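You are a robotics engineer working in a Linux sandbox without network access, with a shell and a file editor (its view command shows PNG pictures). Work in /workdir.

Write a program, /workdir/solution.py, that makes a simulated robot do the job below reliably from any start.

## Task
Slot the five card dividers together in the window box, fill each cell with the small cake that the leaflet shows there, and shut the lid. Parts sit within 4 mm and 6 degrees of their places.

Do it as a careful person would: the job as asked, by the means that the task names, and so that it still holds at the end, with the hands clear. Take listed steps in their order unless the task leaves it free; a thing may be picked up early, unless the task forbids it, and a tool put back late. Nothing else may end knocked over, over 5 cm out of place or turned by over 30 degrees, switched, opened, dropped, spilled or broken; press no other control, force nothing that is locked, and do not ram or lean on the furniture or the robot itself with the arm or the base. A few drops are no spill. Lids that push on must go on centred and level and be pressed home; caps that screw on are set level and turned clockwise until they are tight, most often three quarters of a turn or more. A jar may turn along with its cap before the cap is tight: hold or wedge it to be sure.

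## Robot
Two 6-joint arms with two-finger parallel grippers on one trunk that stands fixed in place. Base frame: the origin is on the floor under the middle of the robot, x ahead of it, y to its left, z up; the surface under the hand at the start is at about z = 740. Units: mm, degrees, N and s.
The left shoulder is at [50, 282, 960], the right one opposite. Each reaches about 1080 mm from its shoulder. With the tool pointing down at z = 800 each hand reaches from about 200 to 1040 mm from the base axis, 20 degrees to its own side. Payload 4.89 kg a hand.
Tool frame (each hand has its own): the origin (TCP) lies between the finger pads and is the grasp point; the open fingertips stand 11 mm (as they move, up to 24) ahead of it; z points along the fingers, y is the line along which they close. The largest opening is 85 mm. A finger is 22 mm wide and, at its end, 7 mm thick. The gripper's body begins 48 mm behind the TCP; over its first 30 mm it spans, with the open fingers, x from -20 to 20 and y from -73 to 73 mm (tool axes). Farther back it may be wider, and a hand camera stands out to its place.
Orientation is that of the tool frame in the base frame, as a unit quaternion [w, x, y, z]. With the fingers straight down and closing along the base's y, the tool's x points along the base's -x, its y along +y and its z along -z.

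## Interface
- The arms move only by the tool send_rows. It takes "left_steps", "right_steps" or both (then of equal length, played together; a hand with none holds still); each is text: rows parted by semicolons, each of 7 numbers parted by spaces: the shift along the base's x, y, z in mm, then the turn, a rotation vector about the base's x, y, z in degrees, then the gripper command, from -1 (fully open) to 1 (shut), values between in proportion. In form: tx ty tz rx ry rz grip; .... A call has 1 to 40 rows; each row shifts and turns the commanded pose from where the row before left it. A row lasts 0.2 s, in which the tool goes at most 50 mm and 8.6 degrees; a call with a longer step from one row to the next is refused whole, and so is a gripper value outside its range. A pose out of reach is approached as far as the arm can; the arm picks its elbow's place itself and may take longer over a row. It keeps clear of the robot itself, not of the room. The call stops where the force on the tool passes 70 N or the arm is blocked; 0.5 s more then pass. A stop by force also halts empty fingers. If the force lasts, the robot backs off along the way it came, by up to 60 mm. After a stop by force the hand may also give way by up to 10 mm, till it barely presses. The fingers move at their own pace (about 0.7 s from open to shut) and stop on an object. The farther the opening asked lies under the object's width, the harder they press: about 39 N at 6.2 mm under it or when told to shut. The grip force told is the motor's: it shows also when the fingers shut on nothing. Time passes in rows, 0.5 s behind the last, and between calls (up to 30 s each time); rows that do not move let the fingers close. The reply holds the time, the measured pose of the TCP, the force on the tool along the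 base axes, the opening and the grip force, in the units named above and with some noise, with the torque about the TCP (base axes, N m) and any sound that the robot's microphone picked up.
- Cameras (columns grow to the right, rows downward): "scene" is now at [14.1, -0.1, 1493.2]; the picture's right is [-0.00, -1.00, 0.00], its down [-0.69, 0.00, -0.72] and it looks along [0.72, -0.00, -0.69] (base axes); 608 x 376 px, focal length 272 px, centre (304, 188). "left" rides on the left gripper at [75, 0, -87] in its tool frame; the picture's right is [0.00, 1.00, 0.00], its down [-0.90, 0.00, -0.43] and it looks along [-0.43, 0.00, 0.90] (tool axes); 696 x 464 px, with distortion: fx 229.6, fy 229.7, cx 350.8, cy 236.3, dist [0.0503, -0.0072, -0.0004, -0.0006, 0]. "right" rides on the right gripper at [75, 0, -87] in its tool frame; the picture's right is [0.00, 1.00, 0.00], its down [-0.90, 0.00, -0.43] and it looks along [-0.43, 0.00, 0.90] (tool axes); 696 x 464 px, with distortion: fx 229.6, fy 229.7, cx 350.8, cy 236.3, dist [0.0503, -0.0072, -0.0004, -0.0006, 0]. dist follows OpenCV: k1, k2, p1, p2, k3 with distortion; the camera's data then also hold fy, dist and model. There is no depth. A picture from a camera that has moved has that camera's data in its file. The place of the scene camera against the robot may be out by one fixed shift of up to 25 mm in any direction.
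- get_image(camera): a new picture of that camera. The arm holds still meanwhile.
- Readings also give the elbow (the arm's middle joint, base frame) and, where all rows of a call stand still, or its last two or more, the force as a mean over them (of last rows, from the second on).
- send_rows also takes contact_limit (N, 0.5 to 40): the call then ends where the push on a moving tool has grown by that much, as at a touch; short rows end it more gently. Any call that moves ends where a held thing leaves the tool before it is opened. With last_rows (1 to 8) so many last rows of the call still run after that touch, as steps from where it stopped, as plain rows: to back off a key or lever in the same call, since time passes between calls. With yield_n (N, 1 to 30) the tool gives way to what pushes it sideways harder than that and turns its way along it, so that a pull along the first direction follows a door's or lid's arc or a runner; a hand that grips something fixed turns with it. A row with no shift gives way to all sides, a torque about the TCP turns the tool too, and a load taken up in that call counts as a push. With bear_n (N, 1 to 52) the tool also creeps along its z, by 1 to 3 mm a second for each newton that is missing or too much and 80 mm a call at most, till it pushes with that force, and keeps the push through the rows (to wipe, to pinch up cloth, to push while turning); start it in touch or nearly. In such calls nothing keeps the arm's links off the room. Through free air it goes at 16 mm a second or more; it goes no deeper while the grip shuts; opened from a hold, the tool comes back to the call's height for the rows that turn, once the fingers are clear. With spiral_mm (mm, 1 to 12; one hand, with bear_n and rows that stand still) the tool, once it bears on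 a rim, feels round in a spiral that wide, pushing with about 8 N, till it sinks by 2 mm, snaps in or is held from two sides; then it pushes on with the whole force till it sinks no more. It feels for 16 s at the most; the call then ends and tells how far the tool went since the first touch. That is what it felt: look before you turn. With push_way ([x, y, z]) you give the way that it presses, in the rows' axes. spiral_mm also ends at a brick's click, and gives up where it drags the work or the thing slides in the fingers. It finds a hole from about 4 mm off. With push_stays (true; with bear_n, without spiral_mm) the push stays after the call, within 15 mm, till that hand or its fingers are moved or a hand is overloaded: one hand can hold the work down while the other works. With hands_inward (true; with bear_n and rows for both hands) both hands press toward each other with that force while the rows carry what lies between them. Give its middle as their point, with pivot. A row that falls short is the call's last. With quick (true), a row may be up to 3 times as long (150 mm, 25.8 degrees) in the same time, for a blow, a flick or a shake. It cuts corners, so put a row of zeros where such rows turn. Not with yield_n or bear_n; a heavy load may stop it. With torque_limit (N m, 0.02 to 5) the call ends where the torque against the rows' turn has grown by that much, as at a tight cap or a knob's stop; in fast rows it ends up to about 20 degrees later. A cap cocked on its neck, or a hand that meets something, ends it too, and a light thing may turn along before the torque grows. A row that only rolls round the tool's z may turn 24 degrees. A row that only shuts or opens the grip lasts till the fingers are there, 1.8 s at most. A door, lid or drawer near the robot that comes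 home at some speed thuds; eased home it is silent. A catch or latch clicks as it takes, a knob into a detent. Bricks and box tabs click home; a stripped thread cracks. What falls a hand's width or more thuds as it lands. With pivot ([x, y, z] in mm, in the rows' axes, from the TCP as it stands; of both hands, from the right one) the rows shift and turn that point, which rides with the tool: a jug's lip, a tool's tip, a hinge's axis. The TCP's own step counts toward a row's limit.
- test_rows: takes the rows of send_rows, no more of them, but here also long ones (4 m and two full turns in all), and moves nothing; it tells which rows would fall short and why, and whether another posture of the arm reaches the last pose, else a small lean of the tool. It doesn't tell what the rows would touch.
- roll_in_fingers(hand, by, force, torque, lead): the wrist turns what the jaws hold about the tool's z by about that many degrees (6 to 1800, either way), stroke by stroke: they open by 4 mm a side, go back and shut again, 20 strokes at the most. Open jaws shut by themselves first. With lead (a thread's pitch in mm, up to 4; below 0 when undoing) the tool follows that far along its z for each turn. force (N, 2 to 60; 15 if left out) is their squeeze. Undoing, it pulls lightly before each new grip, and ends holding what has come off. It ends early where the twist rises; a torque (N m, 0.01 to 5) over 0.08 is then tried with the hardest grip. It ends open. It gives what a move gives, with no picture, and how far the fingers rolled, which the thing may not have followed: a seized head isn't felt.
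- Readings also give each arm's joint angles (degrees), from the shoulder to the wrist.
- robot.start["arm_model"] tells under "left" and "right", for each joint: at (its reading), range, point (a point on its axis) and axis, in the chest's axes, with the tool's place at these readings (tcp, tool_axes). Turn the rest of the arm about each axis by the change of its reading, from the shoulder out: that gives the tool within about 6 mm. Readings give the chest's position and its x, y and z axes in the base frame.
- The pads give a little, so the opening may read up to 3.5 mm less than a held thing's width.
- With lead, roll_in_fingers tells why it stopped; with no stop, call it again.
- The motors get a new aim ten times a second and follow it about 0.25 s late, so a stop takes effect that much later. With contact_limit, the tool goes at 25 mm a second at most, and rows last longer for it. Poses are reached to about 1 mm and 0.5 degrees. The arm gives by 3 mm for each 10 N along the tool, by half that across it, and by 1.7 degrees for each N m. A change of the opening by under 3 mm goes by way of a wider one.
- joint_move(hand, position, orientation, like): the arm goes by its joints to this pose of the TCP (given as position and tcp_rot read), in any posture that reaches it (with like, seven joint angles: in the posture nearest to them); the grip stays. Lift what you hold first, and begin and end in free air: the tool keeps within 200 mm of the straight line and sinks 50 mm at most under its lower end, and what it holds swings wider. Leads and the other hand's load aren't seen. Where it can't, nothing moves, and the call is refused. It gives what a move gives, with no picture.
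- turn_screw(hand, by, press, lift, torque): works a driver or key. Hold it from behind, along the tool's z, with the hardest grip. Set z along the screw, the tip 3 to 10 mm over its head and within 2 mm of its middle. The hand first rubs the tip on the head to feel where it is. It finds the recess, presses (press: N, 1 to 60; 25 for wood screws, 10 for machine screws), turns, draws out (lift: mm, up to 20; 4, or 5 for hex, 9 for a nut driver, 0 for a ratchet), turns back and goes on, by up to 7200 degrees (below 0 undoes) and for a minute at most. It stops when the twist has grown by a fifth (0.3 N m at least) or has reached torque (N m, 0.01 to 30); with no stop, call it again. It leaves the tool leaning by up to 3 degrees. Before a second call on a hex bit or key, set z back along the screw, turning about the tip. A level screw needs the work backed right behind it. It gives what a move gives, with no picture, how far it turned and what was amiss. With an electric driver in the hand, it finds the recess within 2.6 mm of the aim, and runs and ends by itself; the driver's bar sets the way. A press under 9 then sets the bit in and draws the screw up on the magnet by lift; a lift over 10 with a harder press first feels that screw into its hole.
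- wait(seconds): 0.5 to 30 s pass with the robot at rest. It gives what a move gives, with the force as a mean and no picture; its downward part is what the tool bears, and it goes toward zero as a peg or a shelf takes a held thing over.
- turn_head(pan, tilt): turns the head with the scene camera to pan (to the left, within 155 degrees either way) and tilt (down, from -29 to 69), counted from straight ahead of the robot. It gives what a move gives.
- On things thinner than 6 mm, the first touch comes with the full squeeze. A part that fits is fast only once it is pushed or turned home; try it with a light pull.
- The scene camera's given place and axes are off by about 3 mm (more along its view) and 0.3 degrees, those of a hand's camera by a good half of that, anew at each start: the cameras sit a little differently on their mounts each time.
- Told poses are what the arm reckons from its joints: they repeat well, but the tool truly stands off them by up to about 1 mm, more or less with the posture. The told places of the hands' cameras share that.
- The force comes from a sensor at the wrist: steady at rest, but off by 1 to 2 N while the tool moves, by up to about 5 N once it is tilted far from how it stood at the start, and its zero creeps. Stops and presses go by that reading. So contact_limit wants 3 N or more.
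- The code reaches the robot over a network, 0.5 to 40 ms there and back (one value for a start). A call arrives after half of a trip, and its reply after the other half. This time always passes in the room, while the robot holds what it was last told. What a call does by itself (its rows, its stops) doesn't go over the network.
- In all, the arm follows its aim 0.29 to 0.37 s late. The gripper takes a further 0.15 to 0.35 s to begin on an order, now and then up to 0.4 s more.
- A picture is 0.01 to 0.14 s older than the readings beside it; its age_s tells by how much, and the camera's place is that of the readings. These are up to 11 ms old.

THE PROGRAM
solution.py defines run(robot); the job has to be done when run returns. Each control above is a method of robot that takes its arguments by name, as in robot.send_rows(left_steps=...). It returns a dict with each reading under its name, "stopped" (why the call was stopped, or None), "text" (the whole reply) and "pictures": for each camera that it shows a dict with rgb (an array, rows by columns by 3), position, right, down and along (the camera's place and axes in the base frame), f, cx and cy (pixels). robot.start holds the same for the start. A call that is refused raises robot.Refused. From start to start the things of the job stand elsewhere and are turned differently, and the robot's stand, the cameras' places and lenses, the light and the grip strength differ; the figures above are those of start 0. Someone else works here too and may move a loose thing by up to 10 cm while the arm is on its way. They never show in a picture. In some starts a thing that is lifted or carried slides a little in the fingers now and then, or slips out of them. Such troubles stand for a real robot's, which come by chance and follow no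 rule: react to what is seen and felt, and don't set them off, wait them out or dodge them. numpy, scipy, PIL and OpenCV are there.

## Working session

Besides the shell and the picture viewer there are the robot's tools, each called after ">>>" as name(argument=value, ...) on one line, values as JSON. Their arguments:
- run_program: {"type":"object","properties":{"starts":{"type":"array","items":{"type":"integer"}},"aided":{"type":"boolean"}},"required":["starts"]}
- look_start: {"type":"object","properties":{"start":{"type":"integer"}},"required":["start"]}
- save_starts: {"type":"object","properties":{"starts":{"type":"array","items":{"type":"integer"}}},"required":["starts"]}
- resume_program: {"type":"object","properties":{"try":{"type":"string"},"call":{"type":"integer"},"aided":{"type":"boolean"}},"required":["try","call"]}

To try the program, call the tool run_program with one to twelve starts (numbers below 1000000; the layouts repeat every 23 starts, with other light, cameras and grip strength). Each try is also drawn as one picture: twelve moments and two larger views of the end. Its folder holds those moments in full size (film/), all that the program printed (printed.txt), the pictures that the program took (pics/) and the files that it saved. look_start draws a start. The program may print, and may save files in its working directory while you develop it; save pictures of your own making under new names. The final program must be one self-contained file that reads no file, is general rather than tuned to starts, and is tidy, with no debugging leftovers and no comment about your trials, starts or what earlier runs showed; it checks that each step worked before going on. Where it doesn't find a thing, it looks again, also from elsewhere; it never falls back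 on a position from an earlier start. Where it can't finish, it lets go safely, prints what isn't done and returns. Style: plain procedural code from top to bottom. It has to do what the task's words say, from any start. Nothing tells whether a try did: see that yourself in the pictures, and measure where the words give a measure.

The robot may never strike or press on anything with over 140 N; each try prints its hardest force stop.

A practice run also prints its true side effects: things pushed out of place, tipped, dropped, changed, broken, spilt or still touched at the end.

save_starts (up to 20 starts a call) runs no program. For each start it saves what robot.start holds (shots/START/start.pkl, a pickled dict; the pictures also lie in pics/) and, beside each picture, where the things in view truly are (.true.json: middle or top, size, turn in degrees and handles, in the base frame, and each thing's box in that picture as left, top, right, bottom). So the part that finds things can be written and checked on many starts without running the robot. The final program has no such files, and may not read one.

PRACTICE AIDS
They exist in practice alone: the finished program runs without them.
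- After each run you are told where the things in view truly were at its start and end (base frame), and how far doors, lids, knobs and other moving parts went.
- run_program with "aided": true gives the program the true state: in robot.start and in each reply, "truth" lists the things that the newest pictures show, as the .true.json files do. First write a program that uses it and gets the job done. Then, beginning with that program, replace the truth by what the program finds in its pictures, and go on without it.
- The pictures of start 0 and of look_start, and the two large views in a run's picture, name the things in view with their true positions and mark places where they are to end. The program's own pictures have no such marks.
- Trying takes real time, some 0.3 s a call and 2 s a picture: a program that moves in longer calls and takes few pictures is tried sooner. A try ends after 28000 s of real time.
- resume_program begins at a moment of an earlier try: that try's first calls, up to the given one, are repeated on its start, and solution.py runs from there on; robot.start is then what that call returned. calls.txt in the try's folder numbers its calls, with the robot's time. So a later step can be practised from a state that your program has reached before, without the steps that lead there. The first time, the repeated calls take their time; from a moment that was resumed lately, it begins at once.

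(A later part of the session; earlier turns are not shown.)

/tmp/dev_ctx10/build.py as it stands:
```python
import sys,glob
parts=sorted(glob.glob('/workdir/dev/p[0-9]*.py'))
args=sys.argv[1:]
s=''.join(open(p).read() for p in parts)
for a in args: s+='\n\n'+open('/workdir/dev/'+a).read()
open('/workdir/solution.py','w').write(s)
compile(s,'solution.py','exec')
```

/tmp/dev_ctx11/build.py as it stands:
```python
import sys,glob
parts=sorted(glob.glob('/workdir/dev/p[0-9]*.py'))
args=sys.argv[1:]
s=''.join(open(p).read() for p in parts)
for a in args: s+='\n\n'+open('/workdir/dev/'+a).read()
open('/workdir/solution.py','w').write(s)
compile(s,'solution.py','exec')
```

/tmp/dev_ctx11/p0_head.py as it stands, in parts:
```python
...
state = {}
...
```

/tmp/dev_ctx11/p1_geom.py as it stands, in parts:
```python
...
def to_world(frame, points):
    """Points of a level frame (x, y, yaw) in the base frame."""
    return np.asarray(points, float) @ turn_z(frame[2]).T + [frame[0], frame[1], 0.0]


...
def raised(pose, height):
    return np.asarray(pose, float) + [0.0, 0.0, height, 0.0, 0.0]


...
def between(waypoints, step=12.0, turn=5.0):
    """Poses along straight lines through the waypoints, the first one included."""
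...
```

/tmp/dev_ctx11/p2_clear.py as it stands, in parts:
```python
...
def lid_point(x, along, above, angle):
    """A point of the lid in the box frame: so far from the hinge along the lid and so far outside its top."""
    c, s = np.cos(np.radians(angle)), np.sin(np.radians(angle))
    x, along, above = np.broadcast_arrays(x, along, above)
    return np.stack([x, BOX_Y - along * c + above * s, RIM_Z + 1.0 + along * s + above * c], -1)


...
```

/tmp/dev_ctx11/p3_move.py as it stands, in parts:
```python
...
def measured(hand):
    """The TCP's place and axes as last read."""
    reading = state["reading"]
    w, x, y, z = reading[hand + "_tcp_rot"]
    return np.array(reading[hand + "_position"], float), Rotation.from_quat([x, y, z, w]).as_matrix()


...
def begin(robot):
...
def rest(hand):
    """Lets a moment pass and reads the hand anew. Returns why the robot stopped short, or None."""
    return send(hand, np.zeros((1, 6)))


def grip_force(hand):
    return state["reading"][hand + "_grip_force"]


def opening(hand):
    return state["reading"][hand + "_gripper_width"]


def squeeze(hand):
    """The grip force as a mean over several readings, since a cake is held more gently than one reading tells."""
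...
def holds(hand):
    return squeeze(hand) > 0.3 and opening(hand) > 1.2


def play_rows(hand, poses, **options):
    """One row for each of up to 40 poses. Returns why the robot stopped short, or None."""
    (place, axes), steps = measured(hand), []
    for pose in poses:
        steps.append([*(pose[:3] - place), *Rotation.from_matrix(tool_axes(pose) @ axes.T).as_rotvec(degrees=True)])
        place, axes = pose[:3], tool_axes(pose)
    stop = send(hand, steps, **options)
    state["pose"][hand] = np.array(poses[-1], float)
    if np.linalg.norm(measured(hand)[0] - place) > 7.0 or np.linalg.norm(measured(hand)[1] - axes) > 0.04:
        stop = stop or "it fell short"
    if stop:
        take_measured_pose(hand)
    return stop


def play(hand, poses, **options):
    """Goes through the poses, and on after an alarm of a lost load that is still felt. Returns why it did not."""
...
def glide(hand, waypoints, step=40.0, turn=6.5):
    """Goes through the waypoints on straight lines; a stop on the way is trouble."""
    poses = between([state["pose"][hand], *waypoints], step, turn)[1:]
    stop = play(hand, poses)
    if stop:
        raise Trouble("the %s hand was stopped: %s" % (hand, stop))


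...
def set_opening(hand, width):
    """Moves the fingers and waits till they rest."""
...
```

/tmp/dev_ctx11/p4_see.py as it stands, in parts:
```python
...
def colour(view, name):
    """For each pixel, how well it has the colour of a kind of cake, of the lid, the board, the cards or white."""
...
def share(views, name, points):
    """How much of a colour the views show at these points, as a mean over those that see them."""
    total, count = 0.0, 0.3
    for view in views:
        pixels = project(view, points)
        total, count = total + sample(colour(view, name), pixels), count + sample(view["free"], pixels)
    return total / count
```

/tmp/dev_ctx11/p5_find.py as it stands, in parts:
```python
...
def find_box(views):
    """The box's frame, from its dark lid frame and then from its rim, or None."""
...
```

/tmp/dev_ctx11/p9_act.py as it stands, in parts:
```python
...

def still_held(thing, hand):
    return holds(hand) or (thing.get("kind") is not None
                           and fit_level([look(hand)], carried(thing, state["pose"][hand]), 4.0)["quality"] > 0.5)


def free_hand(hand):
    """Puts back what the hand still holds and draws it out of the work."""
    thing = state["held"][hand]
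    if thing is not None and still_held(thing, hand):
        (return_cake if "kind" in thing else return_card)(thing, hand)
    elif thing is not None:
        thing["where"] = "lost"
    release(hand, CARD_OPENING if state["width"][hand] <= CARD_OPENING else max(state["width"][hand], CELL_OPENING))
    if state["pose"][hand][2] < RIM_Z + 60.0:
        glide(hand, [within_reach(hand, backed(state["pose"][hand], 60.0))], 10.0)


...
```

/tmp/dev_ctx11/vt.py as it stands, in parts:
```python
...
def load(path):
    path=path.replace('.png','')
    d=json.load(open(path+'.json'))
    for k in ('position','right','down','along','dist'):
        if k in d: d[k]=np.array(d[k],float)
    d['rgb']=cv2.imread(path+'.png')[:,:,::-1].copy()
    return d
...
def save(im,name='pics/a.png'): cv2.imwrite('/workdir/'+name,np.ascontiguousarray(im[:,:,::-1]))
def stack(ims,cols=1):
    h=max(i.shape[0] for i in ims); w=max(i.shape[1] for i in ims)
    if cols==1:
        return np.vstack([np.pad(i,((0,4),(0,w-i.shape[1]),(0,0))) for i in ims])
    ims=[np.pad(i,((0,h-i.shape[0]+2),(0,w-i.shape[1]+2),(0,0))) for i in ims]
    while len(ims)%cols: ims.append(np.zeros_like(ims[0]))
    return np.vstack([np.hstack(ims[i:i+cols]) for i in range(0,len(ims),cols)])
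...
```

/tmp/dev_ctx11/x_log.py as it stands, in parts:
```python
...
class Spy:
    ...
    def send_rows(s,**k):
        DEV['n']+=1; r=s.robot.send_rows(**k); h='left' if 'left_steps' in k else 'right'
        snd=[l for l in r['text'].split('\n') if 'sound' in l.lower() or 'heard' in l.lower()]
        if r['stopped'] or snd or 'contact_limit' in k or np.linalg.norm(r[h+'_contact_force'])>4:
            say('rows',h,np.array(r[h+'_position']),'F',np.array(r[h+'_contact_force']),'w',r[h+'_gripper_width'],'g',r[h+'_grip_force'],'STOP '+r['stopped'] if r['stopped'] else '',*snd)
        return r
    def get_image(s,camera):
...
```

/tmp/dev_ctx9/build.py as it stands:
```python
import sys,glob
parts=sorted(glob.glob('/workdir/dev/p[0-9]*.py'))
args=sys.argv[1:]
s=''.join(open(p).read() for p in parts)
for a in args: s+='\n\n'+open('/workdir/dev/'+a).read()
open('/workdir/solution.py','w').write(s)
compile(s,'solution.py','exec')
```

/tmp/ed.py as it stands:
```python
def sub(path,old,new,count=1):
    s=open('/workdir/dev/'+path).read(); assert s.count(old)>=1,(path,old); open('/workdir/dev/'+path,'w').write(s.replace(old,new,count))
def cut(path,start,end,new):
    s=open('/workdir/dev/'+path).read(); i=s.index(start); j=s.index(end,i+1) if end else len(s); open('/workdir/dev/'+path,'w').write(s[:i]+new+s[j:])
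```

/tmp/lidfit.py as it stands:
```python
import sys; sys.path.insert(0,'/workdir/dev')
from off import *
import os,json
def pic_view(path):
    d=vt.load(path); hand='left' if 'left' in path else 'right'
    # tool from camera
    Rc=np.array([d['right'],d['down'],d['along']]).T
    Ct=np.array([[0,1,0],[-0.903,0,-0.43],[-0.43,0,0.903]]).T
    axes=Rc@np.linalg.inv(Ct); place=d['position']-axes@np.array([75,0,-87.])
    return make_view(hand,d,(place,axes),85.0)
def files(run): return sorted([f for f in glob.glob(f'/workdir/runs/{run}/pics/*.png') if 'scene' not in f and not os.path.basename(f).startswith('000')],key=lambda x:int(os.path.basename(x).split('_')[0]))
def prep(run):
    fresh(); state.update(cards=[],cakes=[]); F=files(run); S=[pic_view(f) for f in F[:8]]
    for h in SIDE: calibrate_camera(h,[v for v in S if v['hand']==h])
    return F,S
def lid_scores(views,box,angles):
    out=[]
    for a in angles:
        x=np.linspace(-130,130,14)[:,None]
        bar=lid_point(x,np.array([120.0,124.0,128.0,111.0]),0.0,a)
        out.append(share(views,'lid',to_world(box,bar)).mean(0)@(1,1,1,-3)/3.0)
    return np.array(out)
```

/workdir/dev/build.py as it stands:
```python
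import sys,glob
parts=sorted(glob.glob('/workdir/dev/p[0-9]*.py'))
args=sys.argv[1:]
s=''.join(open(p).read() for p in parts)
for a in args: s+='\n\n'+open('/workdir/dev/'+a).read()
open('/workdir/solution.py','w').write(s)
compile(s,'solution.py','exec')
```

```bash
cd /workdir; cat dev/x_grip.py; grep -l "broken" -r runs/*/printed.txt | head; grep -h -B1 "lift_cake None w 3[4-8]" runs/0[34]*/log.txt | grep -c "left the tool"
```

```text
import sys, time
def run(robot):
    sys.stdout=open('log.txt','w',buffering=1)
    begin(robot)
    T=robot.start['truth']
    b=[t for t in T if t['name']=='window box'][0]
    state['box']=np.array([*b['centre'][:2],b['yaw']])
    seen={}
    for t in T:
        for k in KINDS:
            if t['name'].startswith(k): seen[(k,*t['centre'])]=dict(kind=k,middle=np.array(t['centre'],float),axis=UP,where='table',tilt=t['tilt'])
    state['cakes']=list(seen.values())
    for i,cake in enumerate(state['cakes']):
        g=plain_grip(cake,SIDE)
        if g is None or cake['tilt']>5 or i%2==0: continue
        hand,grip=g
        travel(hand,backed(grip,70),58.0)
        out=[]
        for h in (16,20,23,26,29,32):
            glide(hand,[raised(grip,h-20)],12.0)
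            set_opening(hand,40.0); F=[]
            for k in range(6): send(hand,np.zeros((1,6))); F.append((opening(hand),grip_force(hand)))
            out.append('h%d w%.1f g%.2f'%(h,*np.mean(F,0)))
            set_opening(hand,58.0)
        print(cake['kind'],' | '.join(out))
        glide(hand,[raised(state['pose'][hand],70)],14.0)
11
```

```bash
cd /workdir; cat > dev/x_t10.py <<'E'
def run(robot):
    begin(robot); hand='left'; state['width'][hand]=58.0
    def cmd(w): return float(np.clip(1.0 - w / 42.5, -1.0, 1.0))
    def rows(ws,wig=0.0):
        t0=state['reading']['time_s']
        r=robot.send_rows(left_steps='; '.join('0 0 %.3f 0 0 0 %.4f'%(wig*(-1)**i,cmd(w)) for i,w in enumerate(ws)))
        state['reading']=r; state['width'][hand]=ws[-1]
        return '%.1f/%.1f/%.1f%s'%(r['time_s']-t0,opening(hand),grip_force(hand),'S' if r['stopped'] else '')
    for name,start,ws,wig in (('58',58,[39.5],0),('46',46,[39.5],0),('43',43,[39.5],0),('ramp',50,list(np.linspace(49,39.5,10)),0.0),('rampw',50,list(np.linspace(49,39.5,10)),0.3),('movew',50,[39.5]*2,0.3)):
        out=[]
        for i in range(10):
            set_opening(hand,58.0)
            if start!=58: set_opening(hand,start)
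            a=rows(ws,wig); b=rows([39.5])
            out.append(a+'>'+b.split('/',1)[1])
        print(name,' '.join(out))
    set_opening(hand,58.0)
    glide(hand,[raised(state['pose'][hand],60)])
E
python3 dev/build.py x_t10.py
```

```text
(no output)
```

>>> resume_program(try="047_start192", call=359)

```text
start 192: the program ran to its end; ended at 908 s after 282 calls; force stops 0; side effects: none; picture: runs/051_start192/film.png
truly, at the start (base frame, mm): window box middle [889.0, 68.0, 775.0], turned 89.0 degrees; long divider middle [788.0, -160.0, 766.0], turned 0.0 degrees; short divider middle [713.0, -198.0, 766.0], turned 0.0 degrees; short divider middle [713.0, -236.0, 766.0], turned 0.0 degrees; short divider middle [713.0, -274.0, 766.0], turned 0.0 degrees; short divider middle [713.0, -312.0, 766.0], turned 0.0 degrees; steamed cake middle [656.0, 381.0, 771.0], turned -1.0 degrees; steamed cake middle [640.0, 232.0, 771.0], turned -166.0 degrees; sesame ball middle [903.0, -220.0, 771.0], turned -143.0 degrees; sesame ball middle [760.0, 370.0, 771.0], turned -116.0 degrees; coconut cake middle [692.0, 31.0, 771.0], turned 123.0 degrees; coconut cake middle [808.0, -362.0, 759.0], turned 22.0 degrees; chocolate cake middle [1019.0, 334.0, 759.0], turned -171.0 degrees; chocolate cake middle [850.0, 348.0, 771.0], turned 79.0 degrees; yam cake middle [730.0, -362.0, 759.0], turned 155.0 degrees; yam cake middle [974.0, -331.0, 759.0], turned -78.0 degrees
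truly, at the end (base frame, mm): window box middle [783.0, 24.0, 775.0], turned -74.0 degrees; long divider middle [783.0, 23.0, 769.0], turned -74.0 degrees; short divider middle [758.0, 110.0, 769.0], turned 16.0 degrees; short divider middle [775.0, 52.0, 769.0], turned 16.0 degrees; short divider middle [791.0, -5.0, 769.0], turned 16.0 degrees; short divider middle [807.0, -63.0, 769.0], turned 16.0 degrees; steamed cake middle [780.0, 147.0, 774.0], turned 2.0 degrees; steamed cake middle [639.0, 231.0, 771.0], turned -166.0 degrees; sesame ball middle [903.0, -221.0, 771.0], turned -143.0 degrees; sesame ball middle [760.0, 369.0, 771.0], turned -116.0 degrees; coconut cake middle [718.0, 298.0, 771.0], turned 123.0 degrees; coconut cake middle [808.0, -362.0, 759.0], turned 22.0 degrees; chocolate cake middle [676.0, -97.0, 771.0], turned 176.0 degrees; chocolate cake middle [850.0, 347.0, 771.0], turned 79.0 degrees; yam cake middle [730.0, -362.0, 759.0], turned 155.0 degrees; yam cake middle [974.0, -331.0, 759.0], turned -78.0 degrees
58 2.2/40.0/0.0S>40.0/0.4 1.2/40.5/1.0>40.5/0.7 1.2/39.6/0.6>39.6/0.5 1.2/39.6/0.8>39.6/0.5 1.3/40.0/0.6>40.0/0.5 1.7/40.0/0.7>40.0/0.4 1.2/40.0/0.1>40.0/0.3 1.2/40.5/0.7>40.5/0.4 1.2/39.6/1.1>39.6/0.7 1.2/39.6/0.7>39.6/0.1
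46 1.4/40.0/1.0>40.0/0.6 1.8/39.1/0.9>39.1/0.6 1.8/40.0/0.6>40.0/0.6 1.3/40.5/0.7>40.5/0.3 1.2/39.6/0.4>39.6/0.7 1.3/39.6/0.9>39.6/0.6 1.8/40.0/0.9>39.6/0.6 1.9/40.0/0.7>40.0/0.7 1.2/40.0/0.7>40.0/0.5 1.3/40.5/1.1>40.5/0.4
43 1.5/40.0/2.0>39.6/1.1 1.4/40.0/2.3>40.0/1.2 1.5/40.5/2.3>40.0/0.3 1.4/40.5/1.7>40.0/0.1 1.5/40.5/0.2>40.5/1.2 1.4/40.5/0.5>40.5/0.6 1.5/40.5/1.3>40.0/0.2 1.4/40.5/0.5>40.5/0.5 1.5/40.0/2.3>39.6/0.0 1.5/54.1/0.1>39.6/0.9
ramp 3.2/40.0/0.7>40.0/0.3 3.5/39.6/0.3>39.1/0.3 3.4/40.0/0.7>40.0/0.4 3.9/40.0/0.3>40.0/0.3 3.4/40.5/0.1>40.5/0.6 4.3/39.6/0.2>39.6/0.0 3.5/40.0/1.3>40.0/0.8 2.8/40.0/0.7>40.0/0.4 3.3/55.2/0.1>40.0/0.1 3.2/40.5/1.3>40.5/1.0
rampw 3.9/40.0/1.4>40.0/0.7 3.9/40.0/0.8>40.0/0.6 2.8/40.0/0.8>40.0/0.5 3.6/39.6/0.9>39.1/0.5 3.4/40.5/1.3>40.0/1.2 3.6/41.2/1.9>39.6/0.9 3.5/40.0/0.6>40.0/1.0 2.6/40.5/1.0>40.5/0.2 3.9/40.0/0.7>40.0/0.9 3.8/40.5/0.8>40.5/0.2
movew 1.5/39.6/0.6>39.6/0.3 1.4/39.6/0.0>39.6/0.3 1.5/39.6/0.3>39.6/0.6 1.6/40.0/1.0>40.0/0.7 1.5/40.0/0.2>40.0/1.0 1.4/40.5/0.7>40.5/0.3 1.5/39.1/0.5>39.1/0.6 1.4/39.6/0.7>39.6/0.6 1.5/39.6/0.3>39.6/0.5 1.4/40.0/0.4>40.0/0.4
```

```bash
cd /workdir; cat > dev/x_t10.py <<'E'
def run(robot):
    begin(robot); hand='left'; state['width'][hand]=58.0
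    home=state['pose'][hand].copy()
    def reads(n):
        F=[]
        for i in range(n): rest(hand); F.append(grip_force(hand))
        return F
    def cakez():
        T=[t for t in robot.get_image(camera=hand)['truth'] if 'steamed' in t['name']]
        t=min(T,key=lambda t:np.linalg.norm(np.array(t['centre'][:2])-home[:2])); return np.array(t['centre'])-measured(hand)[0].round(),t['tilt']
    print('empty',reads(25))
    for w in (39.5,40.0,40.5,41.0,41.5):
        set_opening(hand,w); F=reads(8); a=cakez()
        s=play(hand,between([home,raised(home,14),home+[30,0,14,0,0],home+[0,30,14,40,0],raised(home,14)],25,6)[1:])
        G=reads(8)
        print(w,'w',opening(hand),'F %.2f sd %.2f'%(np.mean(F),np.std(F)),'after %.2f sd %.2f'%(np.mean(G),np.std(G)),a,cakez(),s)
        if s: break
        glide(hand,[home],5.0)
        set_opening(hand,58.0)
    set_opening(hand,58.0)
    glide(hand,[raised(state['pose'][hand],60)])
E
python3 dev/build.py x_t10.py
```

```text
(no output)
```

>>> resume_program(try="047_start192", call=359, aided=true)

```text
start 192: the program ran to its end; ended at 591 s after 49 calls; force stops 0; side effects: none; picture: runs/052_start192/film.png
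truly, at the start (base frame, mm): window box middle [889.0, 68.0, 775.0], turned 89.0 degrees; long divider middle [788.0, -160.0, 766.0], turned 0.0 degrees; short divider middle [713.0, -198.0, 766.0], turned 0.0 degrees; short divider middle [713.0, -236.0, 766.0], turned 0.0 degrees; short divider middle [713.0, -274.0, 766.0], turned 0.0 degrees; short divider middle [713.0, -312.0, 766.0], turned 0.0 degrees; steamed cake middle [656.0, 381.0, 771.0], turned -1.0 degrees; steamed cake middle [640.0, 232.0, 771.0], turned -166.0 degrees; sesame ball middle [903.0, -220.0, 771.0], turned -143.0 degrees; sesame ball middle [760.0, 370.0, 771.0], turned -116.0 degrees; coconut cake middle [692.0, 31.0, 771.0], turned 123.0 degrees; coconut cake middle [808.0, -362.0, 759.0], turned 22.0 degrees; chocolate cake middle [1019.0, 334.0, 759.0], turned -171.0 degrees; chocolate cake middle [850.0, 348.0, 771.0], turned 79.0 degrees; yam cake middle [730.0, -362.0, 759.0], turned 155.0 degrees; yam cake middle [974.0, -331.0, 759.0], turned -78.0 degrees
truly, at the end (base frame, mm): window box middle [783.0, 24.0, 775.0], turned -74.0 degrees; long divider middle [783.0, 23.0, 769.0], turned -74.0 degrees; short divider middle [758.0, 110.0, 769.0], turned 16.0 degrees; short divider middle [775.0, 52.0, 769.0], turned 16.0 degrees; short divider middle [791.0, -5.0, 769.0], turned 16.0 degrees; short divider middle [807.0, -63.0, 769.0], turned 16.0 degrees; steamed cake middle [780.0, 147.0, 774.0], turned 2.0 degrees; steamed cake middle [652.0, 249.0, 771.0], turned -144.0 degrees; sesame ball middle [903.0, -221.0, 771.0], turned -143.0 degrees; sesame ball middle [760.0, 369.0, 771.0], turned -116.0 degrees; coconut cake middle [718.0, 298.0, 771.0], turned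 123.0 degrees; coconut cake middle [808.0, -362.0, 759.0], turned 22.0 degrees; chocolate cake middle [676.0, -97.0, 771.0], turned 176.0 degrees; chocolate cake middle [850.0, 347.0, 771.0], turned 79.0 degrees; yam cake middle [730.0, -362.0, 759.0], turned 155.0 degrees; yam cake middle [974.0, -331.0, 759.0], turned -78.0 degrees
empty [0.0, 0.0, 0.1, 0.1, 0.1, 0.0, 0.0, 0.0, 0.0, 0.0, 0.0, 0.0, 0.0, 0.0, 0.0, 0.1, 0.0, 0.0, 0.1, 0.1, 0.1, 0.0, 0.0, 0.1, 0.1]
39.5 w 40.0 F 0.55 sd 0.18 after 0.54 sd 0.43 (array([  0.,   1., -22.]), 0) (array([ -1.,   0., -22.]), 1) it fell short
```

```bash
cd /workdir; sed -i 's/raised(home,14)\],25,6)/raised(home,14),raised(home,14),raised(home,14)],25,6)/; s/for w in (39.5,40.0,40.5,41.0,41.5)/for w in (40.0,40.5,41.0,41.5)/' dev/x_t10.py; python3 dev/build.py x_t10.py
```

```text
(no output)
```

>>> resume_program(try="047_start192", call=359, aided=true)

```text
start 192: the program ran to its end; ended at 590 s after 48 calls; force stops 0; side effects: none; picture: runs/053_start192/film.png
truly, at the start (base frame, mm): window box middle [889.0, 68.0, 775.0], turned 89.0 degrees; long divider middle [788.0, -160.0, 766.0], turned 0.0 degrees; short divider middle [713.0, -198.0, 766.0], turned 0.0 degrees; short divider middle [713.0, -236.0, 766.0], turned 0.0 degrees; short divider middle [713.0, -274.0, 766.0], turned 0.0 degrees; short divider middle [713.0, -312.0, 766.0], turned 0.0 degrees; steamed cake middle [656.0, 381.0, 771.0], turned -1.0 degrees; steamed cake middle [640.0, 232.0, 771.0], turned -166.0 degrees; sesame ball middle [903.0, -220.0, 771.0], turned -143.0 degrees; sesame ball middle [760.0, 370.0, 771.0], turned -116.0 degrees; coconut cake middle [692.0, 31.0, 771.0], turned 123.0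 degrees; coconut cake middle [808.0, -362.0, 759.0], turned 22.0 degrees; chocolate cake middle [1019.0, 334.0, 759.0], turned -171.0 degrees; chocolate cake middle [850.0, 348.0, 771.0], turned 79.0 degrees; yam cake middle [730.0, -362.0, 759.0], turned 155.0 degrees; yam cake middle [974.0, -331.0, 759.0], turned -78.0 degrees
truly, at the end (base frame, mm): window box middle [783.0, 24.0, 775.0], turned -74.0 degrees; long divider middle [783.0, 23.0, 769.0], turned -74.0 degrees; short divider middle [758.0, 110.0, 769.0], turned 16.0 degrees; short divider middle [775.0, 52.0, 769.0], turned 16.0 degrees; short divider middle [791.0, -5.0, 769.0], turned 16.0 degrees; short divider middle [807.0, -63.0, 769.0], turned 16.0 degrees; steamed cake middle [780.0, 147.0, 774.0], turned 2.0 degrees; steamed cake middle [653.0, 249.0, 771.0], turned -144.0 degrees; sesame ball middle [903.0, -221.0, 771.0], turned -143.0 degrees; sesame ball middle [760.0, 369.0, 771.0], turned -116.0 degrees; coconut cake middle [718.0, 298.0, 771.0], turned 123.0 degrees; coconut cake middle [808.0, -362.0, 759.0], turned 22.0 degrees; chocolate cake middle [676.0, -97.0, 771.0], turned 176.0 degrees; chocolate cake middle [850.0, 347.0, 771.0], turned 79.0 degrees; yam cake middle [730.0, -362.0, 759.0], turned 155.0 degrees; yam cake middle [974.0, -331.0, 759.0], turned -78.0 degrees
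empty [0.0, 0.0, 0.1, 0.1, 0.1, 0.0, 0.0, 0.0, 0.0, 0.0, 0.0, 0.0, 0.0, 0.0, 0.0, 0.1, 0.0, 0.0, 0.1, 0.1, 0.1, 0.0, 0.0, 0.1, 0.1]
40.0 w 40.5 F 0.60 sd 0.34 after 0.70 sd 0.28 (array([  0.,   1., -23.]), 0) (array([ -1.,   0., -23.]), 1) it fell short
```

```bash
cd /workdir; grep -h -B1 "PRINT.*Trouble:" runs/0[34]*/log.txt | grep "left the tool" | grep rows | sed 's/.*\] w/w/; s/STOP.*//' | sort | uniq -c | sort -rn | head -40; grep -h "rows.* w 5[78]" runs/0[34]*/log.txt | sed 's/.* g //; s/ .*//' | sort | uniq -c; grep -n "squeeze\|holds(" dev/p*.py
```

```text
      3 w 42.3 g 0.1 
      3 w 39.2 g 0.1 
      3 w 39.1 g 0.1 
      2 w 42.9 g 0.0 
      2 w 42.3 g 0.0 
      2 w 39.3 g 0.0 
      1 w 43.2 g 0.1 
      1 w 42.6 g 0.1 
      1 w 40.0 g 1.0 
      1 w 40.0 g 0.9 
      1 w 39.7 g 0.2 
      1 w 39.7 g 0.1 
      1 w 39.6 g 1.4 
      1 w 39.5 g 0.2 
      1 w 39.3 g 0.1 
      1 w 39.2 g 0.9 
      1 w 39.2 g 0.0 
      1 w 39.1 g 0.0 
      1 w 38.8 g 1.0 
      1 w 0.0 g 24.1 
      1 w 0.0 g 23.8 
      1 w 0.0 g 21.9 
      1 w 0.0 g 17.1 
      5 0.0
      3 0.1
      2 0.2
dev/p3_move.py:56:def squeeze(hand):
dev/p3_move.py:65:def holds(hand):
dev/p3_move.py:66:    return squeeze(hand) > 0.3 and opening(hand) > 1.2
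dev/p3_move.py:91:        elif "left the tool" in stop and alarms < 4 and holds(hand):
dev/p9_act.py:34:        if squeeze(hand) > (0.3 if width == widths[-1] else 0.55):
dev/p9_act.py:163:    if not holds(hand):
dev/p9_act.py:198:    if not holds(hand):
dev/p9_act.py:232:        if state["held"][hand] is not None and not holds(hand):
dev/p9_act.py:390:        if close_on_cake(hand, widths[first:first + 3], snug) and not play(hand, lift) and holds(hand):
dev/p9_act.py:460:    return holds(hand) or (thing.get("kind") is not None
```

```bash
cd /workdir; python3 - <<'E'
L=[l.split() for l in open('runs/047_start192/calls.txt')]
prev=0; img=0
for l in L:
    t=float(l[1]); n=int(l[0])
    if 490<n<590: print('%s:%s%.1f'%(l[0],'IMG' if 'get' in l[3] else '',t-prev),end=' ')
    prev=t
E
ls runs/047_start192/pics | grep png | sort -n | tr '\n' ' ' | sed 's/.*519_left/519_left/'
```

```text
491:0.8 492:IMG0.0 493:4.3 494:4.2 495:0.9 496:IMG0.0 497:4.7 498:4.2 499:1.1 500:0.8 501:IMG0.0 502:2.5 503:0.8 504:IMG0.0 505:3.7 506:0.8 507:IMG0.0 508:5.1 509:0.8 510:IMG0.1 511:1.4 512:0.9 513:IMG0.0 514:1.3 515:1.2 516:0.9 517:0.8 518:0.8 519:1.3 520:1.3 521:0.8 522:3.4 523:0.9 524:IMG0.0 525:1.5 526:2.7 527:1.2 528:1.2 529:1.2 530:0.9 531:IMG0.0 532:4.3 533:3.7 534:0.8 535:IMG0.0 536:1.5 537:0.8 538:IMG0.1 539:1.3 540:1.2 541:0.8 542:0.9 543:0.8 544:0.8 545:1.2 546:5.0 547:0.9 548:IMG0.0 549:1.5 550:2.6 551:1.3 552:1.2 553:1.2 554:0.9 555:IMG0.0 556:4.3 557:3.9 558:0.8 559:IMG0.0 560:1.6 561:0.8 562:IMG0.0 563:1.3 564:1.2 565:0.8 566:0.9 567:0.8 568:1.2 569:6.1 570:0.8 571:IMG0.0 572:1.6 573:2.6 574:1.0 575:1.2 576:1.3 577:0.8 578:IMG0.0 579:2.0 580:0.8 581:IMG0.1 582:1.5 583:0.8 584:IMG0.0 585:1.3 586:1.6 587:0.9 588:0.8 589:1.2 519_left.png 523_right.png 526_right.png 529_right.png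 532_right.png 537_left.png 540_left.png 545_right.png 550_left.png 553_left.png 556_left.png 559_left.png 562_left.png 574_left.png 581_left.png 585_right.png 588_right.png 598_right.png 606_right.png 610_left.png 613_left.png 622_left.png 629_left.png 632_left.png 636_left.png 644_left.png 651_left.png 655_right.png 658_right.png 667_right.png 675_right.png 678_right.png 681_right.png 691_right.png 698_right.png 702_left.png 705_left.png 712_right.png 717_left.png 720_left.png 723_left.png 726_left.png 737_left.png 740_left.png 743_left.png 
```

```bash
cd /workdir; cat > dev/x_t10.py <<'E'
def run(robot):
    begin(robot); hand='right'; state['width'][hand]=39.5
    print(state['pose'][hand],opening(hand),grip_force(hand),[(t['centre'],t['tilt']) for t in robot.start['truth'] if 'coco' in t['name']])
    F=[]
    for i in range(8): rest(hand); F.append(grip_force(hand))
    print(F)
E
python3 dev/build.py x_t10.py; python3 - <<'E'
import sys; sys.path.insert(0,'dev')
from vt import *
ims=[load('runs/047_start192/pics/%s'%n)['rgb'][60:380,150:550] for n in ('482_right','498_right','529_right','559_left','562_left','574_left')]
save(stack(ims,3))
E
```

```text
(no output)
```

>>> resume_program(try="047_start192", call=451, aided=true)

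```text
start 192: the program ran to its end; ended at 673 s after 8 calls; force stops 0; side effects: kue bolu1 broken; kue putu1 is still touched; picture: runs/054_start192/film.png
truly, at the start (base frame, mm): window box middle [889.0, 68.0, 775.0], turned 89.0 degrees; long divider middle [788.0, -160.0, 766.0], turned 0.0 degrees; short divider middle [713.0, -198.0, 766.0], turned 0.0 degrees; short divider middle [713.0, -236.0, 766.0], turned 0.0 degrees; short divider middle [713.0, -274.0, 766.0], turned 0.0 degrees; short divider middle [713.0, -312.0, 766.0], turned 0.0 degrees; steamed cake middle [656.0, 381.0, 771.0], turned -1.0 degrees; steamed cake middle [640.0, 232.0, 771.0], turned -166.0 degrees; sesame ball middle [903.0, -220.0, 771.0], turned -143.0 degrees; sesame ball middle [760.0, 370.0, 771.0], turned -116.0 degrees; coconut cake middle [692.0, 31.0, 771.0], turned 123.0 degrees; coconut cake middle [808.0, -362.0, 759.0], turned 22.0 degrees; chocolate cake middle [1019.0, 334.0, 759.0], turned -171.0 degrees; chocolate cake middle [850.0, 348.0, 771.0], turned 79.0 degrees; yam cake middle [730.0, -362.0, 759.0], turned 155.0 degrees; yam cake middle [974.0, -331.0, 759.0], turned -78.0 degrees
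truly, at the end (base frame, mm): window box middle [783.0, 24.0, 775.0], turned -74.0 degrees; long divider middle [782.0, 23.0, 769.0], turned -74.0 degrees; short divider middle [758.0, 110.0, 769.0], turned 16.0 degrees; short divider middle [791.0, -5.0, 769.0], turned 16.0 degrees; short divider middle [807.0, -63.0, 769.0], turned 16.0 degrees; steamed cake middle [779.0, 147.0, 774.0], turned 3.0 degrees; steamed cake middle [721.0, 130.0, 774.0], turned -165.0 degrees; sesame ball middle [796.0, 89.0, 774.0], turned -144.0 degrees; sesame ball middle [736.0, 73.0, 774.0], turned -115.0 degrees; coconut cake middle [718.0, 298.0, 771.0], turned 123.0 degrees; coconut cake middle [808.0, -363.0, 798.0], turned 22.0 degrees; chocolate cake middle [676.0, -97.0, 771.0], turned 176.0 degrees; chocolate cake middle [850.0, 347.0, 771.0], turned 79.0 degrees; yam cake middle [730.0, -362.0, 759.0], turned 155.0 degrees; yam cake middle [974.0, -331.0, 759.0], turned -78.0 degrees; door middle [200.0, 736.0, 999.0], turned to 0.0 degrees (shut 0.0, open 100.0)
truly, parts that move: door turns from 0 (shut) to 100 (open) degrees: 0 at the start, 0 to 0 on the way, 0 at the end
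[ 8.04800000e+02 -3.62500000e+02  8.21700000e+02 -1.02966629e-01
  5.73036838e+00] 40.0 0.9 [([718.0, 298.0, 771.0], 0), ([808.0, -363.0, 798.0], 1)]
[1.6, 0.9, 0.8, 0.9, 0.9, 0.5, 0.1, 1.5]
```

View /workdir/pics/a.png

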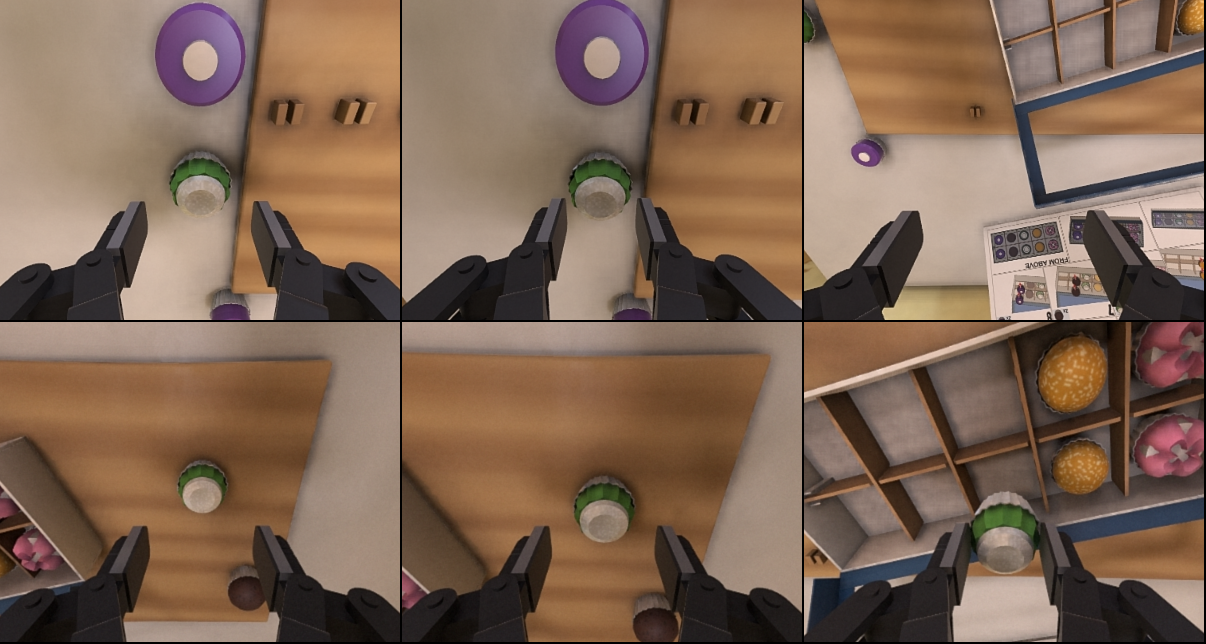

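```bash
cd /workdir; cat /tmp/ed.py
python3 - <<'E'
exec(open('/tmp/ed.py').read())
cut('p3_move.py','def squeeze(hand):','def play_rows(','''def holds(hand):
    """Whether the fingers feel a thing. A cake is held so gently that it takes several readings to tell."""
    excess = min(grip_force(hand), 0.8) - 0.22
    for _ in range(8):
        if abs(excess) > 0.7:
            break
        rest(hand)
        excess += min(grip_force(hand), 0.8) - 0.22
    return excess > 0.0 and opening(hand) > 1.2


''')
sub('p9_act.py','if squeeze(hand) > (0.3 if width == widths[-1] else 0.55):','if holds(hand):')
cut('p9_act.py','def still_held(','def free_hand(','')
sub('p9_act.py','still_held(thing, hand)','holds(hand)')
E
sed -n 50,72p dev/p3_move.py; grep -n -A14 "^def free_hand" dev/p9_act.py
cat > /tmp/lidtest.py <<'E'
exec(open('/tmp/lidfit.py').read())
def template(angle):
    x=np.linspace(-140,140,11)[:,None]
    front=lid_point(x,np.array([121.,127.,131.,131.,131.]),np.array([0,0,-4.,-9.,-14.]),angle).reshape(-1,3)
    sides=lid_point(np.array([-154.,154.])[:,None],np.linspace(50,125,12),-9.,angle).reshape(-1,3)
    return np.vstack([front,sides])
A=np.arange(0,186,1.5)
def curve(views,box): return share(views,'lid',to_world(box,np.array([template(a) for a in A]))).mean(1)
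def rep(name,views,box):
    s=curve(views,box); i=s.argmax(); far=abs(A-A[i])>12
    print(name,len(views),A[i],'%.2f'%s[i],'far %.2f at %.0f'%(s[far].max(),A[far][s[far].argmax()]),'near',s[max(0,i-3):i+4].round(2))
E
python3 - <<'E'
exec(open('/tmp/lidtest.py').read())
for st in range(189,201):
    F,S=prep('047_start%d'%st); box=find_box(S); rep('survey%d'%st,S,box)
    if st==199:
        b=np.array([715,41,-86.7]); g=lambda ns:[pic_view(f) for f in F if int(os.path.basename(f).split('_')[0]) in ns]
        rep('stays',g((78,82)),b); rep('check',g((727,730,734)),b); rep('survey',g(range(778,803)),b)
    else:
        V=[pic_view(f) for f in F[-4:]]; 
        b=find_box([pic_view(f) for f in F[-9:-3]]); 
        if b is not None: rep('   end',V[1:],b)
E
```

```text
def sub(path,old,new,count=1):
    s=open('/workdir/dev/'+path).read(); assert s.count(old)>=1,(path,old); open('/workdir/dev/'+path,'w').write(s.replace(old,new,count))
def cut(path,start,end,new):
    s=open('/workdir/dev/'+path).read(); i=s.index(start); j=s.index(end,i+1) if end else len(s); open('/workdir/dev/'+path,'w').write(s[:i]+new+s[j:])


def opening(hand):
    return state["reading"][hand + "_gripper_width"]


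def holds(hand):
    """Whether the fingers feel a thing. A cake is held so gently that it takes several readings to tell."""
    excess = min(grip_force(hand), 0.8) - 0.22
    for _ in range(8):
        if abs(excess) > 0.7:
            break
        rest(hand)
        excess += min(grip_force(hand), 0.8) - 0.22
    return excess > 0.0 and opening(hand) > 1.2


def play_rows(hand, poses, **options):
    """One row for each of up to 40 poses. Returns why the robot stopped short, or None."""
    (place, axes), steps = measured(hand), []
    for pose in poses:
        steps.append([*(pose[:3] - place), *Rotation.from_matrix(tool_axes(pose) @ axes.T).as_rotvec(degrees=True)])
        place, axes = pose[:3], tool_axes(pose)
459:def free_hand(hand):
460-    """Puts back what the hand still holds and draws it out of the work."""
461-    thing = state["held"][hand]
462-    if thing is not None and holds(hand):
463-        (return_cake if "kind" in thing else return_card)(thing, hand)
464-    elif thing is not None:
465-        thing["where"] = "lost"
466-    release(hand, CARD_OPENING if state["width"][hand] <= CARD_OPENING else max(state["width"][hand], CELL_OPENING))
467-    if state["pose"][hand][2] < RIM_Z + 60.0:
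468-        glide(hand, [within_reach(hand, backed(state["pose"][hand], 60.0))], 10.0)
469-
470-
471-def take_stock():
472-    """Frees the hands, looks at everything anew and sets right what has gone amiss in the box."""
473-    for hand in SIDE:
survey189 8 124.5 0.74 far 0.18 at 111 near [0.58 0.67 0.69 0.74 0.73 0.63 0.57]
   end 3 1.5 0.63 far 0.29 at 15 near [0.62 0.63 0.62 0.57 0.5 ]
survey190 8 126.0 0.76 far 0.22 at 140 near [0.68 0.73 0.75 0.76 0.67 0.6  0.58]
   end 3 3.0 0.62 far 0.28 at 20 near [0.57 0.61 0.62 0.58 0.53 0.46]
survey191 8 121.5 0.71 far 0.18 at 135 near [0.35 0.48 0.63 0.71 0.7  0.68 0.67]
   end 3 3.0 0.62 far 0.27 at 16 near [0.56 0.6  0.62 0.54 0.47 0.38]
survey192 8 126.0 0.76 far 0.10 at 102 near [0.61 0.7  0.75 0.76 0.59 0.41 0.4 ]
   end 3 3.0 0.64 far 0.27 at 16 near [0.62 0.64 0.64 0.57 0.48 0.39]
survey193 8 120.0 0.85 far 0.67 at 134 near [0.71 0.76 0.8  0.85 0.84 0.8  0.75]
   end 3 3.0 0.59 far 0.27 at 20 near [0.56 0.58 0.59 0.5  0.43 0.36]
survey194 8 120.0 0.82 far 0.64 at 134 near [0.68 0.74 0.79 0.82 0.79 0.71 0.66]
   end 3 3.0 0.57 far 0.31 at 20 near [0.53 0.56 0.57 0.54 0.49 0.42]
survey195 8 120.0 0.81 far 0.60 at 138 near [0.7  0.72 0.78 0.81 0.81 0.78 0.75]
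   end 3 3.0 0.58 far 0.33 at 24 near [0.54 0.56 0.58 0.54 0.47 0.43]
survey196 8 120.0 0.78 far 0.56 at 134 near [0.69 0.73 0.77 0.78 0.74 0.68 0.64]
   end 3 3.0 0.61 far 0.27 at 27 near [0.56 0.59 0.61 0.52 0.45 0.37]
survey197 8 126.0 0.69 far 0.09 at 112 near [0.56 0.59 0.66 0.69 0.6  0.43 0.38]
   end 3 3.0 0.61 far 0.24 at 18 near [0.59 0.61 0.61 0.54 0.48 0.43]
survey198 8 124.5 0.76 far 0.11 at 111 near [0.55 0.65 0.74 0.76 0.73 0.64 0.49]
   end 3 1.5 0.62 far 0.26 at 18 near [0.61 0.62 0.62 0.53 0.49]
survey199 8 123.0 0.68 far 0.19 at 136 near [0.43 0.52 0.65 0.68 0.65 0.61 0.56]
stays 2 159.0 0.66 far 0.44 at 172 near [0.59 0.63 0.65 0.66 0.65 0.63 0.61]
check 3 160.5 0.61 far 0.23 at 70 near [0.52 0.6  0.61 0.61 0.61 0.56 0.49]
survey 8 162.0 0.78 far 0.49 at 148 near [0.76 0.77 0.78 0.78 0.77 0.73 0.69]
survey200 8 120.0 0.77 far 0.63 at 134 near [0.65 0.69 0.74 0.77 0.75 0.71 0.67]
   end 3 3.0 0.59 far 0.26 at 20 near [0.54 0.57 0.59 0.55 0.52 0.46]
```

```bash
cd /workdir; python3 - <<'E'
exec(open('/tmp/lidtest.py').read())
sets=[]
for st in range(189,201):
    F,S=prep('047_start%d'%st); box=find_box(S); sets.append((126,S,box))
    if st==199:
        b=np.array([715,41,-86.7]); g=lambda ns:[pic_view(f) for f in F if int(os.path.basename(f).split('_')[0]) in ns]
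        sets+=[(160,g((78,82)),b),(160,g((727,730,734)),b),(160,g(range(778,803)),b)]
    else:
        b=find_box([pic_view(f) for f in F[-9:-3]]); sets.append((0,[pic_view(f) for f in F[-3:]],b))
    for t,V,b in sets:
        for v in V: colour(v,'lid')
sets.sort(key=lambda s:s[0])
x=np.linspace(-140,140,11)[:,None]
def tryit(name,prof,w):
    prof=np.array(prof,float); w=np.array(w,float); w=w/w[w>0].sum()
    P=np.array([lid_point(x,prof[:,0],prof[:,1],a) for a in A])
    out=[]
    for t,V,b in sets:
        s=share(V,'lid',to_world(b,P)).mean(1)@w; i=s.argmax(); far=abs(A-A[i])>12
        out.append('%.0f(%.0f/%.0f)'%(A[i]-t,100*s[i],100*s[far].max()))
    print(name,' '.join(out))
tryit('a',[(121,0),(127,0),(131,-4),(131,-9),(131,-14)],[1]*5)
tryit('b',[(120,0),(130,0),(131,-1),(131,-9),(131,-17)],[1]*5)
tryit('c',[(120,0),(130,0),(131,-2),(131,-9),(131,-17),(137,5),(137,-24)],[1]*5+[-1.5,-1.5])
tryit('d',[(119,0),(125,0),(131,0),(131,-9),(131,-17),(136,4),(136,-23),(110,3)],[1]*5+[-1,-1,-1])
tryit('e',[(119,1),(131,1),(132,-17),(136,5),(136,-23)],[1]*3+[-1,-1])
tryit('f',[(120,0),(131,0),(131,-17)],[1]*3)
E
```

```text
a 3(51/30) 3(50/32) 3(50/32) 3(53/32) 3(45/32) 6(45/35) 6(45/39) 3(48/32) 6(50/26) 6(51/29) 6(49/31) 0(66/21) 0(71/25) -4(65/18) 0(82/12) -6(85/68) -8(84/61) -6(79/69) -8(79/60) 0(72/9) -2(73/12) -3(66/14) -8(78/58) -1(68/39) 0(78/30) 2(81/60)
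b 8(45/23) 6(46/33) 8(41/28) 8(44/28) 8(37/33) 8(40/33) 27(39/33) 8(40/33) 6(46/27) 6(47/25) 8(43/24) -2(69/20) 0(68/24) -2(61/17) 0(84/15) -8(79/66) -9(79/58) -6(75/67) -14(74/59) 0(74/11) -2(76/15) -2(61/16) -12(74/57) -1(65/39) 0(78/28) 0(78/52)
c 6(34/20) 8(38/23) 9(35/21) 8(34/20) 8(29/24) 10(35/21) 9(28/25) 9(34/22) 6(37/21) 6(39/21) 8(35/19) 0(65/14) 0(62/21) 0(55/15) 0(81/13) -6(75/48) -8(71/41) -6(75/54) -8(70/43) 0(64/8) 0(64/14) -2(54/13) -6(68/43) -1(55/20) 0(54/22) -8(67/56)
d 2(42/21) 6(41/23) 2(38/20) 2(43/21) 2(39/22) 0(39/24) 0(38/24) 0(37/23) 4(41/21) 4(42/22) 0(40/23) 0(60/14) 0(59/20) 0(54/12) 0(64/10) -4(70/48) -6(66/48) -4(69/51) -6(64/43) 0(57/7) -2(58/11) -2(49/10) -6(64/46) -1(53/21) 0(62/23) 0(69/43)
e 6(34/22) 6(36/23) 0(32/24) 2(34/24) 0(32/18) 9(36/14) 0(35/21) 0(32/17) 4(34/23) 4(35/19) 0(35/20) 0(51/16) 0(58/22) 0(50/12) 0(79/21) -4(59/38) -4(54/35) -6(59/38) -6(58/39) 0(60/11) -2(64/14) -2(46/10) -6(54/35) -2(41/21) 0(50/27) -8(61/36)
f 8(47/23) 8(47/25) 8(43/28) 2(47/36) 2(44/30) 0(43/30) 2(41/33) 2(41/33) 6(48/27) 6(49/25) 8(43/25) -2(70/21) 0(69/25) -2(63/19) 0(87/18) -8(74/64) -9(74/57) -6(71/57) -12(68/56) 0(76/13) -2(80/16) -2(63/16) -12(68/54) -1(61/39) 0(78/28) 0(77/52)
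```

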